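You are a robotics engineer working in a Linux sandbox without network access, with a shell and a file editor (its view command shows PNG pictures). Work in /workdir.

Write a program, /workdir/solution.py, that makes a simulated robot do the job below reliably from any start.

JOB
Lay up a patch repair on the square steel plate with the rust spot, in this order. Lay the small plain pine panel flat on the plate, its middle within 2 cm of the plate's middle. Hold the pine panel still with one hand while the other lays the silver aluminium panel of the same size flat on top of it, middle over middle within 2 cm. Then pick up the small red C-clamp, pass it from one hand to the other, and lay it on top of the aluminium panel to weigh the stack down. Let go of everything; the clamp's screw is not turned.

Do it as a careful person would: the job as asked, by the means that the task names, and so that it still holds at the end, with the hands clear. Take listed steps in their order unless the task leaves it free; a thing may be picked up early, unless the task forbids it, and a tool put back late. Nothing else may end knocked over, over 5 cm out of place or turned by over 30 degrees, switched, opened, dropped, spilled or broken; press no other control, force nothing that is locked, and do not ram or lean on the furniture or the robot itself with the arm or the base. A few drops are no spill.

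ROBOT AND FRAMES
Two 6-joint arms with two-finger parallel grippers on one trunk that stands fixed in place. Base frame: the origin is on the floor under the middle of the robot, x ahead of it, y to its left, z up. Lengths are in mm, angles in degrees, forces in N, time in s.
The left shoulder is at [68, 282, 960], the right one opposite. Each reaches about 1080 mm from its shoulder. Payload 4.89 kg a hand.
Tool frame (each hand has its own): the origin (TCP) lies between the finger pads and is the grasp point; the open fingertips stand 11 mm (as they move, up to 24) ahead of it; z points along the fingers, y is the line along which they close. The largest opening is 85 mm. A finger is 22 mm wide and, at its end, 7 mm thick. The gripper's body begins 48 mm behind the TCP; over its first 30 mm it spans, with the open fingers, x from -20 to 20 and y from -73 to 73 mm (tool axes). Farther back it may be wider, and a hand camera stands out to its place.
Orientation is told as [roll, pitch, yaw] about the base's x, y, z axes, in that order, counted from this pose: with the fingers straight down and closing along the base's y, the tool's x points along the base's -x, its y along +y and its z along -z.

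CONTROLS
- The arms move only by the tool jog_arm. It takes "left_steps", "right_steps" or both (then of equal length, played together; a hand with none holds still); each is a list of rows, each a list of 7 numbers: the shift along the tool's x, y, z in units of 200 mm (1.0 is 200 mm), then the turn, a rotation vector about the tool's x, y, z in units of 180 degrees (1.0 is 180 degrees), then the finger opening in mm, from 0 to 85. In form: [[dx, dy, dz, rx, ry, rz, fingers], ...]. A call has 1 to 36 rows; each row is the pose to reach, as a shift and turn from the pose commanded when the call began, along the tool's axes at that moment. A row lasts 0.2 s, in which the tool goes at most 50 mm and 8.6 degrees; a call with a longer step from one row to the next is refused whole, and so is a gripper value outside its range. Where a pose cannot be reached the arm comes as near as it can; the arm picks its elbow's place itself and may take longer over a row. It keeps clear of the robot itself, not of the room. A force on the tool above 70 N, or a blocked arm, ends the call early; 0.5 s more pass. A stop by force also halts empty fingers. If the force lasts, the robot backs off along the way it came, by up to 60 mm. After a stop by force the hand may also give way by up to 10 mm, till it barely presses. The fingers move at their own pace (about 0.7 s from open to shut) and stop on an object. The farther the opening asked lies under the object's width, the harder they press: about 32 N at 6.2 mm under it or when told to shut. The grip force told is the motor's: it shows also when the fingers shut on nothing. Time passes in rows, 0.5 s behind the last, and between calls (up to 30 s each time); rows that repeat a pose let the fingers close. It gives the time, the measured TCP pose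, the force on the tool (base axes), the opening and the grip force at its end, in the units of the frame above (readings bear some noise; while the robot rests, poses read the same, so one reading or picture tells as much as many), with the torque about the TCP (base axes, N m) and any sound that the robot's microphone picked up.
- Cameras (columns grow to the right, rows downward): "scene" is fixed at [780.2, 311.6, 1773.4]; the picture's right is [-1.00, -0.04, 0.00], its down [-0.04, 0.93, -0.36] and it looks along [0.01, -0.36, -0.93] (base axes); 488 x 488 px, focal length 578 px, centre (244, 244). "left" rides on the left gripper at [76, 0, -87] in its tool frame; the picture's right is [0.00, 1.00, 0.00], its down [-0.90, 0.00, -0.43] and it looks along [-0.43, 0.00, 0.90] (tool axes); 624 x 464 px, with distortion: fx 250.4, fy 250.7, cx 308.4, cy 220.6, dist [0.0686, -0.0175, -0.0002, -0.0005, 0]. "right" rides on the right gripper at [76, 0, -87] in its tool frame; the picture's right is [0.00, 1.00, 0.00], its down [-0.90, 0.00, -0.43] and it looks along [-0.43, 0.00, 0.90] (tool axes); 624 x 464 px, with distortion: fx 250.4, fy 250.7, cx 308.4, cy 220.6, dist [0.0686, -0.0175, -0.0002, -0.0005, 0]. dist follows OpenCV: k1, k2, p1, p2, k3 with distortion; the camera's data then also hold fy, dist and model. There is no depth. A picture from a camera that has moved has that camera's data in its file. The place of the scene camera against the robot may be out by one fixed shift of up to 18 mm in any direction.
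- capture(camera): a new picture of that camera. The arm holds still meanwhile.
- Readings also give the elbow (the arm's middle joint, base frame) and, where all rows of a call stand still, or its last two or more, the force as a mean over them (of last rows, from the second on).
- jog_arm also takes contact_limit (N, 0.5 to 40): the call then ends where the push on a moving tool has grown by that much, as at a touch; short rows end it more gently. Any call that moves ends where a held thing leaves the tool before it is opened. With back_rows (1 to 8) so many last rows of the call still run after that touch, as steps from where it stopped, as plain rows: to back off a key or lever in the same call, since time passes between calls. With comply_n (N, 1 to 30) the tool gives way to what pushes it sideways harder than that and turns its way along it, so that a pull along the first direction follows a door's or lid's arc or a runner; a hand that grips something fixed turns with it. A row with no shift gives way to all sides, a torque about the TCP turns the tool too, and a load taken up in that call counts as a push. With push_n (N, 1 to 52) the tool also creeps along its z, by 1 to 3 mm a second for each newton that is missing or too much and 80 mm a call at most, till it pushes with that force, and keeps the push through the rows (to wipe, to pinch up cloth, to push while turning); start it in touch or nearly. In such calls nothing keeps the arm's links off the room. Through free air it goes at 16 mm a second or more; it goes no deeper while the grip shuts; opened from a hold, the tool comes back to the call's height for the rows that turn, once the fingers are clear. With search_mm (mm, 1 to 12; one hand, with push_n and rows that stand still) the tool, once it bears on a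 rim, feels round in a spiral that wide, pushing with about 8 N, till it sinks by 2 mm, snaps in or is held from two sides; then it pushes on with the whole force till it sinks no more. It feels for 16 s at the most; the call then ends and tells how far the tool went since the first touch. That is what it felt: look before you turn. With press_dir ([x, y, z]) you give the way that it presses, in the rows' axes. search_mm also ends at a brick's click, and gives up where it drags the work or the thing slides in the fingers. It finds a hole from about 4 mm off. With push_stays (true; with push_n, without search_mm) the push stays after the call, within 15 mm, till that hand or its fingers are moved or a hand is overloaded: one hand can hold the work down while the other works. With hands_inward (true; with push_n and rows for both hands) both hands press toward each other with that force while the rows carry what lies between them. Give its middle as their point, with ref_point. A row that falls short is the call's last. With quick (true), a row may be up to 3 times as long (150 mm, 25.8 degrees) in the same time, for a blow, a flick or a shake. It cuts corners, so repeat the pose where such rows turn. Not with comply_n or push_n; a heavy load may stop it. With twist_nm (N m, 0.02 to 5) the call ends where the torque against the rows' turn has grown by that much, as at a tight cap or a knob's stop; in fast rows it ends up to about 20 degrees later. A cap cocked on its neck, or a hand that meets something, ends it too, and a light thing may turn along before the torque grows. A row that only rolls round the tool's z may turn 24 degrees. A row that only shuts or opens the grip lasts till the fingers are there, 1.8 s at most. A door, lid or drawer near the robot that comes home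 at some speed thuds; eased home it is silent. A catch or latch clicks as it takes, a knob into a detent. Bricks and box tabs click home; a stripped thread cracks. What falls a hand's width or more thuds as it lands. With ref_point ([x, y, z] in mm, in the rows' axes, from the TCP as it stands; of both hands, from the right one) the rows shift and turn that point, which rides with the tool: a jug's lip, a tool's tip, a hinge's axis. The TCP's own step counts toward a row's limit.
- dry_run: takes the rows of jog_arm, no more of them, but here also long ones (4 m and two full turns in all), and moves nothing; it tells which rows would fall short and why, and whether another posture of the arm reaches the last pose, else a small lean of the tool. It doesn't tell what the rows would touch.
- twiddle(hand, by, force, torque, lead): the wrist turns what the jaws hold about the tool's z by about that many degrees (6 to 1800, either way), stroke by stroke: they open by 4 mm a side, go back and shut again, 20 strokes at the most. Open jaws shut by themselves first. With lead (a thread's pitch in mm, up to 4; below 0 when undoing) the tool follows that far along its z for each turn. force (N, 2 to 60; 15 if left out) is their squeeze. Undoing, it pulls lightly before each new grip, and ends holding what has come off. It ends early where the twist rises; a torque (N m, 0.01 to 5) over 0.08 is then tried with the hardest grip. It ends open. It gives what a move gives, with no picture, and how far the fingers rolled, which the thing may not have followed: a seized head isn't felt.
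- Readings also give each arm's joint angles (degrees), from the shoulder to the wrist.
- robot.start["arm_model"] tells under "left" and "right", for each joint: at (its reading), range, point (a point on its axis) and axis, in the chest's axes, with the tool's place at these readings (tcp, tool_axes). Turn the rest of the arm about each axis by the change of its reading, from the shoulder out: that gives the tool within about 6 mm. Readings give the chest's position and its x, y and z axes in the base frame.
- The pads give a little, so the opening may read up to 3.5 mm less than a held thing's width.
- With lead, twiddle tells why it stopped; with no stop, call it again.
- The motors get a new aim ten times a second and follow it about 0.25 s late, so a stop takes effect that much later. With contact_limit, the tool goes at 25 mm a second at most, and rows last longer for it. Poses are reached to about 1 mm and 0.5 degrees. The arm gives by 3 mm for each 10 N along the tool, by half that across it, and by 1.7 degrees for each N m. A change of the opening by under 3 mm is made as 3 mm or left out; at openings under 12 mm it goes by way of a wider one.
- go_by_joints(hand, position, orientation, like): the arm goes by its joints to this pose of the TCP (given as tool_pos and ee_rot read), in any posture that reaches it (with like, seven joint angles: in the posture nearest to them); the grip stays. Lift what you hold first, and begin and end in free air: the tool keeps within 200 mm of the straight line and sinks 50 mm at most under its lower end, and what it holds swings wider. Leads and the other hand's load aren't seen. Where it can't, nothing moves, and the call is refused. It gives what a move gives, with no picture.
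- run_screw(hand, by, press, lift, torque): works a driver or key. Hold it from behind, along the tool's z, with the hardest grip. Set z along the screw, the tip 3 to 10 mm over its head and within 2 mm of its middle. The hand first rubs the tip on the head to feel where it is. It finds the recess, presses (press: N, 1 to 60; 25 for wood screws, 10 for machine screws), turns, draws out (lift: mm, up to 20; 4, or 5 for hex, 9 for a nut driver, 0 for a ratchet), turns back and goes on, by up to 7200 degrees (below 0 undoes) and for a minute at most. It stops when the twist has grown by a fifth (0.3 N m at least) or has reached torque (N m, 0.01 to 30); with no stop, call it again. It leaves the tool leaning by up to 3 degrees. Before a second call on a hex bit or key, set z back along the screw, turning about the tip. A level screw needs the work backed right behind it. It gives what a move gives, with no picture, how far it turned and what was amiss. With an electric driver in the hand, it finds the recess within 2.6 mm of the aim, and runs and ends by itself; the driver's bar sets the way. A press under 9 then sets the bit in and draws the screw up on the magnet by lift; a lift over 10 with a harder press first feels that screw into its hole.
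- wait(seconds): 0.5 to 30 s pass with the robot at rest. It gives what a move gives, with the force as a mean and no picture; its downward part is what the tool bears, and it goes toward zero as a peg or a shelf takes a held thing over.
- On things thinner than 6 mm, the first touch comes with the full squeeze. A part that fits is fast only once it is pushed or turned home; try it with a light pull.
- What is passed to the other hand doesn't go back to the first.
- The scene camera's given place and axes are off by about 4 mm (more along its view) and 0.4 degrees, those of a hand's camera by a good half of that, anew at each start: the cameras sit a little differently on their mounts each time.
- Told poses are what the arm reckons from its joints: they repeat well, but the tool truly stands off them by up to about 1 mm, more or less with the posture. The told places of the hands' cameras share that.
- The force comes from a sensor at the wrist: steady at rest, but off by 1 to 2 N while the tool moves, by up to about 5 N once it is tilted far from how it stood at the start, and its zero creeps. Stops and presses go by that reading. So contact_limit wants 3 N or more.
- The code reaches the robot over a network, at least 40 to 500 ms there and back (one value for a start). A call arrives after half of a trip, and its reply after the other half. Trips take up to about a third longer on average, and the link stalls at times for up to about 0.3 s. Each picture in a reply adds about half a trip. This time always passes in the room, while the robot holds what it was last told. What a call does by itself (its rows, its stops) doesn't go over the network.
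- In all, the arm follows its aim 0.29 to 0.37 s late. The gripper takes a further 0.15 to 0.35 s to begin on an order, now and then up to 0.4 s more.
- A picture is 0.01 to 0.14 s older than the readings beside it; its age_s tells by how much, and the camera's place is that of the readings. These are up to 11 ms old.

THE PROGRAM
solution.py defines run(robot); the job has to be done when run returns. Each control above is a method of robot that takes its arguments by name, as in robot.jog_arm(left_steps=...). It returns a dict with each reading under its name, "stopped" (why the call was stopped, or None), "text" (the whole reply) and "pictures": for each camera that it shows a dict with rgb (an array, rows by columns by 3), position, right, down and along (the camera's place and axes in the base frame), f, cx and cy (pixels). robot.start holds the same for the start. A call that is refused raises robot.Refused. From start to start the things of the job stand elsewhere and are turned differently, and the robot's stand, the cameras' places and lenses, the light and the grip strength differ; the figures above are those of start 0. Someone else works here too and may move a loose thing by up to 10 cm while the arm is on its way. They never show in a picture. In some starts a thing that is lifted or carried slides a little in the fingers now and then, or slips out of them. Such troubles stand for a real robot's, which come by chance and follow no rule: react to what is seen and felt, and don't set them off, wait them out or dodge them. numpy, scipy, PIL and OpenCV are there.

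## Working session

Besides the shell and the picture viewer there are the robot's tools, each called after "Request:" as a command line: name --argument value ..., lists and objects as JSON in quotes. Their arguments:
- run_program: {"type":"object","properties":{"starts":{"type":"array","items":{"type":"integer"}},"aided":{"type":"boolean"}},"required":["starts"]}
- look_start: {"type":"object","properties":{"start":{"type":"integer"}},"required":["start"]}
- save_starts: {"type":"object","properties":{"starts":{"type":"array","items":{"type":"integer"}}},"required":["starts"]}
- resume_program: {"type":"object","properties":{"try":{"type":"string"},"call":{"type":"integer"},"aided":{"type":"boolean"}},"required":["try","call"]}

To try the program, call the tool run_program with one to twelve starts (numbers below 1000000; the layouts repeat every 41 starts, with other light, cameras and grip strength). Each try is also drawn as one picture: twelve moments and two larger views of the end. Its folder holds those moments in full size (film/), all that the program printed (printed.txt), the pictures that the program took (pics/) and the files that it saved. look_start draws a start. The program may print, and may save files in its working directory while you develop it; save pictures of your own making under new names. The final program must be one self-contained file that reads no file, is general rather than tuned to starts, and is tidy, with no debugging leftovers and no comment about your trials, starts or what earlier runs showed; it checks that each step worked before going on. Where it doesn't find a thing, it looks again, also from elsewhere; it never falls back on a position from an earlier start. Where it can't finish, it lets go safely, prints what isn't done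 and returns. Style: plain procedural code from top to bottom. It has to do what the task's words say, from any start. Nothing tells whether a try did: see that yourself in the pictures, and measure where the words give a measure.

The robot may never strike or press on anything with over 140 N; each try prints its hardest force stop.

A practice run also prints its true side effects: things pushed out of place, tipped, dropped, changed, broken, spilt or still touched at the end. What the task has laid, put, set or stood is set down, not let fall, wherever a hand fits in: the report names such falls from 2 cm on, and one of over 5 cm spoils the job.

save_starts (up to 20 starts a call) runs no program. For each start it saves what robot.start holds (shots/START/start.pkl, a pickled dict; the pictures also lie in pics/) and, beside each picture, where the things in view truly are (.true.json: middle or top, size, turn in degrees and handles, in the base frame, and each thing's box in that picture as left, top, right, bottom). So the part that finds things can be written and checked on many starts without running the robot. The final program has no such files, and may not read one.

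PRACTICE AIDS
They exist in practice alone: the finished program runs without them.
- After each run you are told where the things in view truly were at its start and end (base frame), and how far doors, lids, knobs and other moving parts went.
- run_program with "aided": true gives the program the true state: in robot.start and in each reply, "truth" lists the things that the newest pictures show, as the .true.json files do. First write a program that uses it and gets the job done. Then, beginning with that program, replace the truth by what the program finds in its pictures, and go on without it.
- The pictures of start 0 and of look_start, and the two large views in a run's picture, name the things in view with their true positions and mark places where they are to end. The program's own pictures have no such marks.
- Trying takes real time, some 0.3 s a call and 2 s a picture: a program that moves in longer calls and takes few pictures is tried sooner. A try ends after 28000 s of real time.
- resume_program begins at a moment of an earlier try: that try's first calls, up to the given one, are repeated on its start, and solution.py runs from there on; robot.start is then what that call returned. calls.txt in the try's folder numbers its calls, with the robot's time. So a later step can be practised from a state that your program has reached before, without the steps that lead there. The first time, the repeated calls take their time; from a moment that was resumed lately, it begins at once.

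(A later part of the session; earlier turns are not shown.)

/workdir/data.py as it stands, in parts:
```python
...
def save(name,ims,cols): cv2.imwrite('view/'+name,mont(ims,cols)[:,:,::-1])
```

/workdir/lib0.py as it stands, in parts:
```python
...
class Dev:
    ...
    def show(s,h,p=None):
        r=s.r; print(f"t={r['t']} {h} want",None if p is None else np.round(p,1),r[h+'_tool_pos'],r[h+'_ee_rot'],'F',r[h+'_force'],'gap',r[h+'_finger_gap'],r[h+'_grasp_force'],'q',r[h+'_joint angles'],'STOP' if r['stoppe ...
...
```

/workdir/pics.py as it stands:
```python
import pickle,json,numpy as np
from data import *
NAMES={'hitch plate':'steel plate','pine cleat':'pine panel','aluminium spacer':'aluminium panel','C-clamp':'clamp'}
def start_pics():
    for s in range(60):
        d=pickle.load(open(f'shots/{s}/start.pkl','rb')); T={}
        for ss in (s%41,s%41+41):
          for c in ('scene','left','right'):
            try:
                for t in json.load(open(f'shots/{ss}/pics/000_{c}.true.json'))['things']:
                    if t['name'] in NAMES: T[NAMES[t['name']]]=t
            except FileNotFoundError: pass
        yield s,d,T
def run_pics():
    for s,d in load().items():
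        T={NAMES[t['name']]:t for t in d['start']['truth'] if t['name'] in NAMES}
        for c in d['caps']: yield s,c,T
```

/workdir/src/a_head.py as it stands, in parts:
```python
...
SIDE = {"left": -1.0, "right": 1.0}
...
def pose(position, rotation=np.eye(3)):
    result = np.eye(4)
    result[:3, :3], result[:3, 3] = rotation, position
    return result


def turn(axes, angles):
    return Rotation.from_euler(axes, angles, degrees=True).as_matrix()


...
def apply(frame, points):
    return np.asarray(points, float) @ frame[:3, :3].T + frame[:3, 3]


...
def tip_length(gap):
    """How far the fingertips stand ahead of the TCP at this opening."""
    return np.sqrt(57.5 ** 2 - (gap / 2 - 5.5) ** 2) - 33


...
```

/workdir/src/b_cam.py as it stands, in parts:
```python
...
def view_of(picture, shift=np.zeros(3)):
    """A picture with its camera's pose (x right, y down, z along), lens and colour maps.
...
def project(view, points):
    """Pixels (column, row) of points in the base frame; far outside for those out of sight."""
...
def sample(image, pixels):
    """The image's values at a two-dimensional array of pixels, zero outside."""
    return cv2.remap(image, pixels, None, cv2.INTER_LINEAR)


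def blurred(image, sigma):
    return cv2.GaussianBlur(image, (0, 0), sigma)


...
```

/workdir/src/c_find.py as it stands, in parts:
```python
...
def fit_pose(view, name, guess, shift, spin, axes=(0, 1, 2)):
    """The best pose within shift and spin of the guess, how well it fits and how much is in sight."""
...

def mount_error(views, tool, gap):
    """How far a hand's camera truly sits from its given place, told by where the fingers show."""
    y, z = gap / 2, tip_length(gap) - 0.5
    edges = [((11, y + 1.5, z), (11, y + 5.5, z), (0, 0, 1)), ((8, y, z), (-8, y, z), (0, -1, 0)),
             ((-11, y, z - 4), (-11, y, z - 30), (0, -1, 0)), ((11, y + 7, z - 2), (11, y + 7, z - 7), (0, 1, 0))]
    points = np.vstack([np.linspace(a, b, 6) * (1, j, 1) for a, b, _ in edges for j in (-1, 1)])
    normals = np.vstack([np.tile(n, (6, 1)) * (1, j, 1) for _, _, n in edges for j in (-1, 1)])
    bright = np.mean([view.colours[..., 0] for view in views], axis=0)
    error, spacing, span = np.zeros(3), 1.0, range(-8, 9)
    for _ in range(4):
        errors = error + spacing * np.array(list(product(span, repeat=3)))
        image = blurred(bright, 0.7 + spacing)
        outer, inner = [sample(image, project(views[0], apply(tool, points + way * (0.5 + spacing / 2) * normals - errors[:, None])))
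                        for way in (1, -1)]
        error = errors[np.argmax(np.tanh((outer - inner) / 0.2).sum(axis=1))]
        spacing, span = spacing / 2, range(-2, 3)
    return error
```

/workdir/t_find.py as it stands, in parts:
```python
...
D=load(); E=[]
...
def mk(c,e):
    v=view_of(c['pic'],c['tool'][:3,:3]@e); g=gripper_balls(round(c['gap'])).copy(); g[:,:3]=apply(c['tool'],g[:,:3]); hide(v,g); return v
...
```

View /workdir/view/b.png

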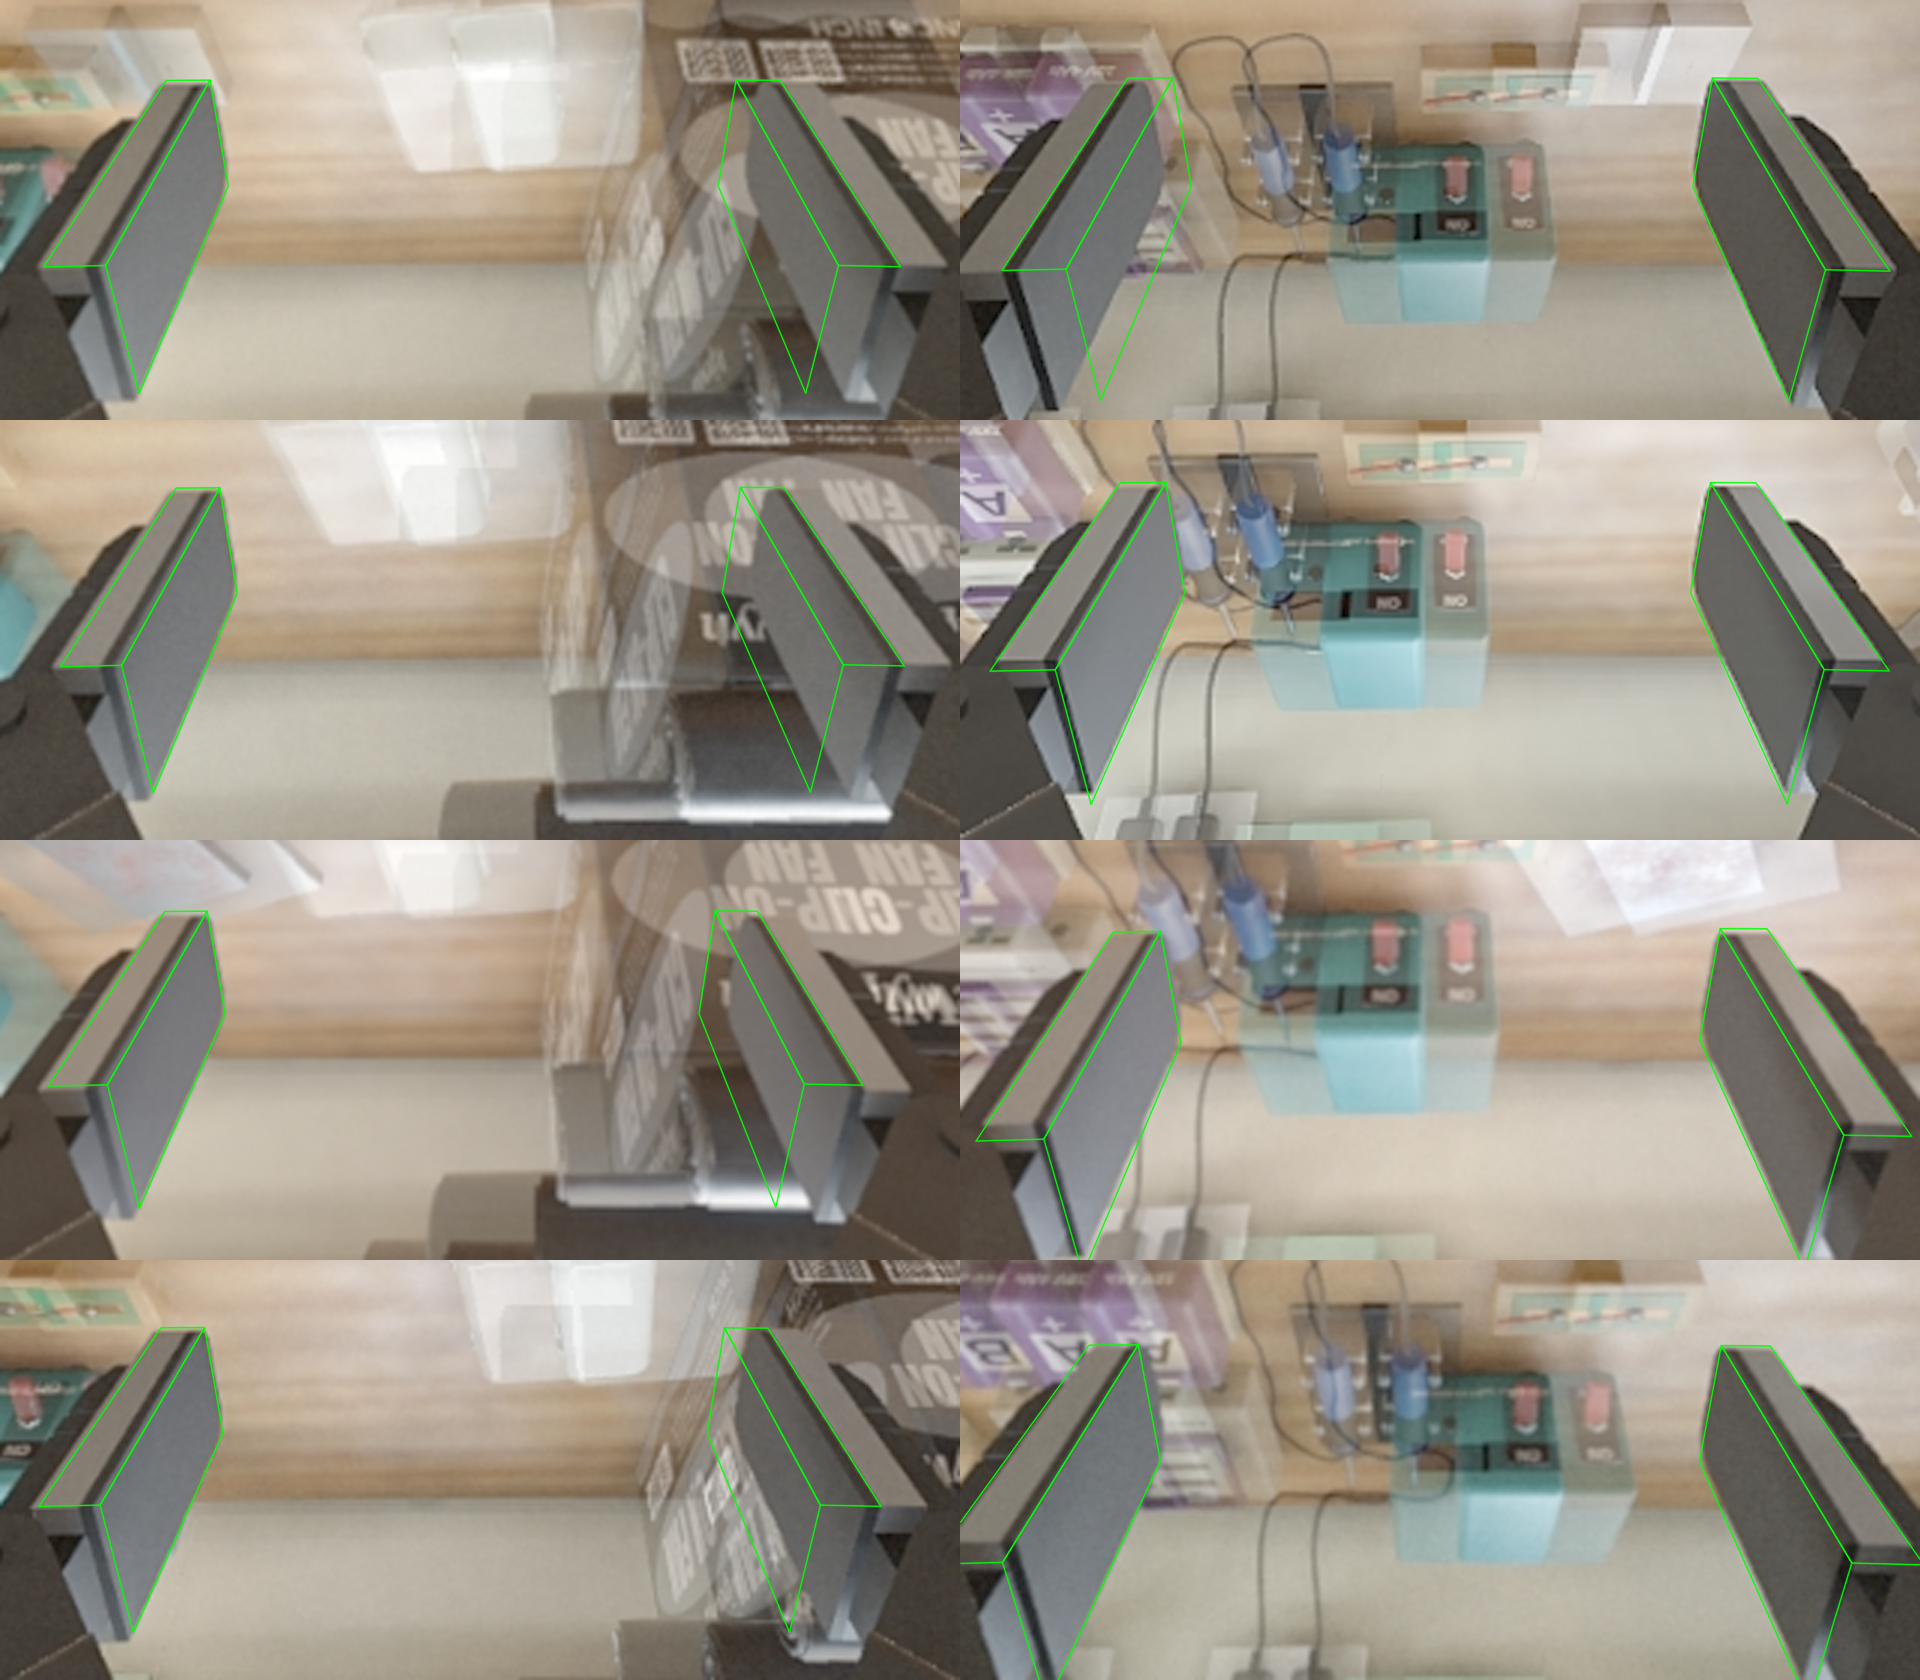

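```bash
cd /workdir && python3 - <<'E'
s=open('src/c_find.py').read()
a=s.index('def mount_error')
s=s[:a]+'''def mount_error(views, tool, gap):
    """How far a hand's camera truly sits from its given place, told by where the fingers show.

    The views belong to one opening of the fingers; tool is the hand's pose in the first.
    """
    y, z = gap / 2, tip_length(gap) - 0.5
    edges = [((11, y + 1.5, z), (11, y + 5.5, z), (0, 0, 1)),
             ((8, y, z), (-8, y, z), (0, -1, 0)),
             ((-11, y, z - 4), (-11, y, z - 30), (0, -1, 0)),
             ((11, y + 7, z - 2), (11, y + 7, z - 7), (0, 1, 0))]
    points = np.vstack([np.linspace(a, b, 6) * (1, j, 1) for a, b, _ in edges for j in (-1, 1)])
    normals = np.vstack([np.tile(n, (6, 1)) * (1, j, 1) for _, _, n in edges for j in (-1, 1)])
    error, spacing, span = np.zeros(3), 1.0, range(-7, 8)
    for _ in range(4):
        errors = error + spacing * np.array(list(product(span, repeat=3)))
        outer, inner = [project(views[0], apply(tool, points + out * normals - errors[:, None]))
                        for out in (0.5 + spacing / 2, -0.5 - spacing / 2)]
        contrast = 0
        for view in views:
            bright = blurred(view.colours[..., 0], 0.7 + spacing)
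            contrast += np.sqrt(np.maximum(sample(bright, outer) - sample(bright, inner), 0) + 0.02)
        error = errors[np.argmax(contrast.sum(axis=1))]
        spacing, span = spacing / 2, range(-3, 4)
    return error
'''
open('src/c_find.py','w').write(s)
E
cat > t_cal.py <<'E'
from t_find import *
np.set_printoptions(precision=2,suppress=True,linewidth=170)
R=[]
for s,d in D.items():
    T={NAMES[t['name']]:t for t in d['start']['truth'] if t['name'] in NAMES}
    st=d['start']; h='right'; tool=pose(st[h+'_tool_pos'],np.diag([-1.,1,-1]))
    e0=mount_error([view_of(st['pictures'][h])],tool,85.2)
    es=[mount_error([view_of(c['pic'])],c['tool'],c['gap']) for c in d['caps'] if c['hand']==h and c['tag'] in('look pine cleat','look aluminium spacer')]
    tr=[]
    for c in d['caps']:
        if 'hover' in c['tag'] or c['tag'] in('look pine cleat','look aluminium spacer'):
            n=NAMES[c['tag'].split(' ',1)[1]]; t=T[n]; v=mk(c,np.zeros(3))
            F,fit,sh=fit_pose(v,n,pose(np.array(t['centre']),turn('z',t['yaw'])),8,1,(0,1,2,2))
            tr.append(-c['tool'][:3,:3].T@(F[:3,3]-t['centre']))
    print(s,e0,*es,'truth',np.mean(tr,0),np.std(tr,0)); R.append(np.r_[e0,es[0],es[1]]-np.tile(np.mean(tr,0),3))
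print(np.mean(R,0),np.std(R,0))
A=[]
for s,st,T in start_pics():
    A.append(np.hstack([mount_error([view_of(st['pictures'][h])],pose(st[h+'_tool_pos'],turn('xyz',st[h+'_ee_rot'])@np.diag([-1.,1,-1])),st[h+'_finger_gap']) for h in SIDE]))
print(np.mean(A,0),np.std(A,0),np.abs(A).max(0))
E
python3 t_cal.py
```

```text
0 [0.38 1.   0.75] [1.   0.62 2.5 ] [0.75 0.5  1.62] truth [-0.23  1.34  2.54] [0.23 0.27 0.37]
11 [ 1.25  0.75 -0.62] [ 1.12  0.62 -0.12] [ 1.25  0.88 -0.62] truth [ 0.58  1.58 -0.78] [0.58 0.12 0.54]
12 [ 1.25 -1.5  -2.75] [ 1.12 -1.12 -4.38] [ 1.75 -1.62 -2.88] truth [-0.27 -1.1  -2.85] [0.21 0.41 0.74]
15 [ 4.38 -1.    1.38] [ 4.38 -0.88  1.5 ] [ 4.25 -0.75  1.5 ] truth [ 2.52 -0.79  1.75] [0.32 0.13 0.48]
22 [1.   0.62 0.5 ] [ 0.88  0.88 -0.62] [1.25 0.62 0.25] truth [-0.53  0.3   0.63] [0.09 0.27 0.65]
26 [ 1.75 -0.75  2.12] [ 1.5  -0.62  2.25] [ 1.62 -1.    2.38] truth [0.32 0.18 2.36] [0.37 0.14 0.64]
3 [1.5  1.75 1.12] [1.25 1.62 1.75] [1.12 2.25 1.88] truth [0.33 2.37 1.12] [0.18 0.01 0.73]
34 [ 3.12 -1.12 -5.12] [ 3.12 -1.62 -5.5 ] [ 3.38 -1.62 -4.88] truth [ 1.46 -0.29 -4.67] [0.24 0.25 0.44]
38 [0.25 0.88 4.  ] [ 4.38 -1.62 -1.  ] [-0.38  1.12  4.25] truth [-1.    0.49  4.13] [0.13 0.14 0.39]
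40 [-0.5   1.25  2.62] [-0.25  1.62  2.62] [ 3.5  -1.12 -2.88] truth [-1.6   1.68  3.41] [0.04 0.15 0.57]
5 [0.88 0.62 4.5 ] [ 4.5  -1.12 -1.38] [1.   0.88 4.5 ] truth [-0.42  0.85  4.88] [0.41 0.21 0.38]
50 [0.5  0.38 3.88] [ 4.12 -1.88 -1.  ] [1.   0.   3.75] truth [-0.59 -0.04  3.96] [0.18 0.16 0.37]
[ 1.26 -0.31 -0.34  2.21 -0.84 -1.65  1.66 -0.54 -0.63] [0.36 0.45 0.5  1.65 0.82 2.3  1.14 0.89 1.75]
[ 1.29  0.06  0.73  1.12 -0.21  0.64] [2.24 1.61 2.66 2.15 1.58 3.07] [7.38 5.38 7.5  6.5  5.38 8.25]
```

```bash
cd /workdir && python3 - <<'E'
s=open('src/c_find.py').read()
s=s.replace('''    y, z = gap / 2, tip_length(gap) - 0.5
    edges = [((11, y + 1.5, z), (11, y + 5.5, z), (0, 0, 1)),
             ((8, y, z), (-8, y, z), (0, -1, 0)),
             ((-11, y, z - 4), (-11, y, z - 30), (0, -1, 0)),
             ((11, y + 7, z - 2), (11, y + 7, z - 7), (0, 1, 0))]
''','''    y, z = gap / 2, tip_length(gap) - 0.2
    edges = [((9.7, y + 1.5, z), (9.7, y + 5.5, z), (0, 0, 1)),
             ((7, y, z), (-9, y, z), (0, -1, 0)),
             ((-12.3, y, z - 4), (-12.3, y, z - 30), (0, -1, 0)),
             ((9.7, y + 7, z - 2), (9.7, y + 7, z - 7), (0, 1, 0))]
''')
open('src/c_find.py','w').write(s)
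E
cat > t_cal.py <<'E'
from t_find import *
np.set_printoptions(precision=2,suppress=True,linewidth=170)
for s,d in D.items():
    st=d['start']; out=[]
    for h in SIDE:
        tool=pose(st[h+'_tool_pos'],turn('xyz',st[h+'_ee_rot'])@np.diag([-1.,1,-1])); v0=view_of(st['pictures'][h])
        e0=mount_error([v0],tool,85.2)
        e1=mount_error([v0]+[view_of(c['pic']) for c in d['caps'] if c['hand']==h and c['tag']=='stereo'],tool,85.2)
        e2=mount_error([v0]+[view_of(c['pic']) for c in d['caps'] if c['hand']==h and 'look' in c['tag']],tool,85.2)
        out+=[e2,e0-e2,e1-e2]
    print(s,*out)
ims=[]
for s,st,T in start_pics():
  for h in SIDE:
    tool=pose(st[h+'_tool_pos'],turn('xyz',st[h+'_ee_rot'])@np.diag([-1.,1,-1]))
    e=mount_error([view_of(st['pictures'][h])],tool,st[h+'_finger_gap'])
    if norm(e)>6.5:
        v=view_of(st['pictures'][h],tool[:3,:3]@e); print(s,h,e)
        im=cv2.resize(v.rgb[235:375,150:470],None,fx=2,fy=2,interpolation=cv2.INTER_CUBIC); w=42.6; t=tip_length(85.2)
        for j in (-1,1):
            p=(project(v,apply(tool,np.array([(11,w,t),(-11,w,t),(-11,w,t-37),(11,w,t-37)])*[1,j,1]))-[150,235]+.5)*2-.5
            cv2.polylines(im,[np.round(p*16).astype(int)],True,(0,255,0),1,cv2.LINE_AA,4)
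        ims.append(im)
save('b.png',ims,3)
E
python3 t_cal.py
```

```text
0 [ 1.12 -2.75  1.5 ] [-0.12  0.    0.25] [ 3.62  2.12 -4.62] [0.12 1.   2.75] [ 7.12  0.12 -1.12] [-0.5   0.   -1.12]
11 [-1.38 -2.    4.  ] [-0.12 -0.12  0.12] [0.25 0.   0.25] [ 0.12  0.75 -0.5 ] [-0.12  0.    0.12] [-0.25  0.   -0.38]
12 [-0.88 -3.5  -0.25] [0.   0.   0.12] [ 0.38  0.12 -0.38] [ 0.   -1.5  -2.75] [0.   0.   0.12] [0.   0.12 0.38]
15 [ 2.62 -1.   -2.  ] [ 0.    0.   -0.12] [ 4.12  2.25 -5.5 ] [ 2.75 -0.88  1.88] [ 0.38 -0.12 -0.38] [ 0.12  0.   -0.12]
22 [ 1.88 -1.   -1.75] [-0.12  0.   -0.12] [ 0.12  0.   -0.12] [-0.25  0.62  0.62] [-0.12  0.    0.25] [0.   0.   0.12]
26 [-0.75 -0.62 -0.75] [0.   0.12 0.  ] [ 0.25  0.25 -0.12] [ 0.25 -0.88  2.75] [0. 0. 0.] [0. 0. 0.]
3 [ 1.5  -0.12  0.75] [0. 0. 0.] [0.12 0.12 0.38] [0.25 1.62 1.62] [ 0.    0.12 -0.12] [0.   0.12 0.  ]
34 [-0.75 -0.12 -0.75] [ 0.12  0.12 -0.12] [ 3.88  2.5  -5.88] [ 1.88 -1.25 -4.75] [-0.12  0.    0.  ] [-0.5   0.12 -0.62]
38 [ 4.12  2.38 -5.88] [-4.62 -2.12  3.88] [ 0.12  0.   -0.12] [-1.    0.88  4.25] [0. 0. 0.] [0. 0. 0.]
40 [-0.25  0.38  0.38] [ 0.12  0.12 -0.12] [ 4.    2.38 -5.12] [-1.75  1.25  2.88] [-0.12  0.    0.12] [-0.12  0.    0.12]
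5 [ 2.88 -1.62  1.5 ] [-0.25 -0.12 -0.25] [-0.12 -0.12  0.12] [-0.38  0.62  4.62] [-0.12  0.    0.38] [-0.12  0.12  0.38]
50 [-0.38  1.5   5.5 ] [0.   0.   0.12] [ 3.62  2.   -5.  ] [-0.62  0.25  3.88] [-0.12  0.12  0.25] [-0.12  0.    0.38]
0 right [7.25 1.12 1.62]
4 right [-3.88  2.12  5.88]
13 left [-2.12 -1.38  6.88]
16 left [ 5.75 -2.12  3.38]
16 right [5.38 1.38 4.5 ]
41 right [8.25 0.12 6.88]
49 left [ 1.88 -2.12  7.88]
51 left [-5.62  1.62  3.75]
51 right [ 5.25 -0.12 -5.88]
57 left [6.12 5.5  5.5 ]
57 right [ 8.   -3.25  8.25]
```

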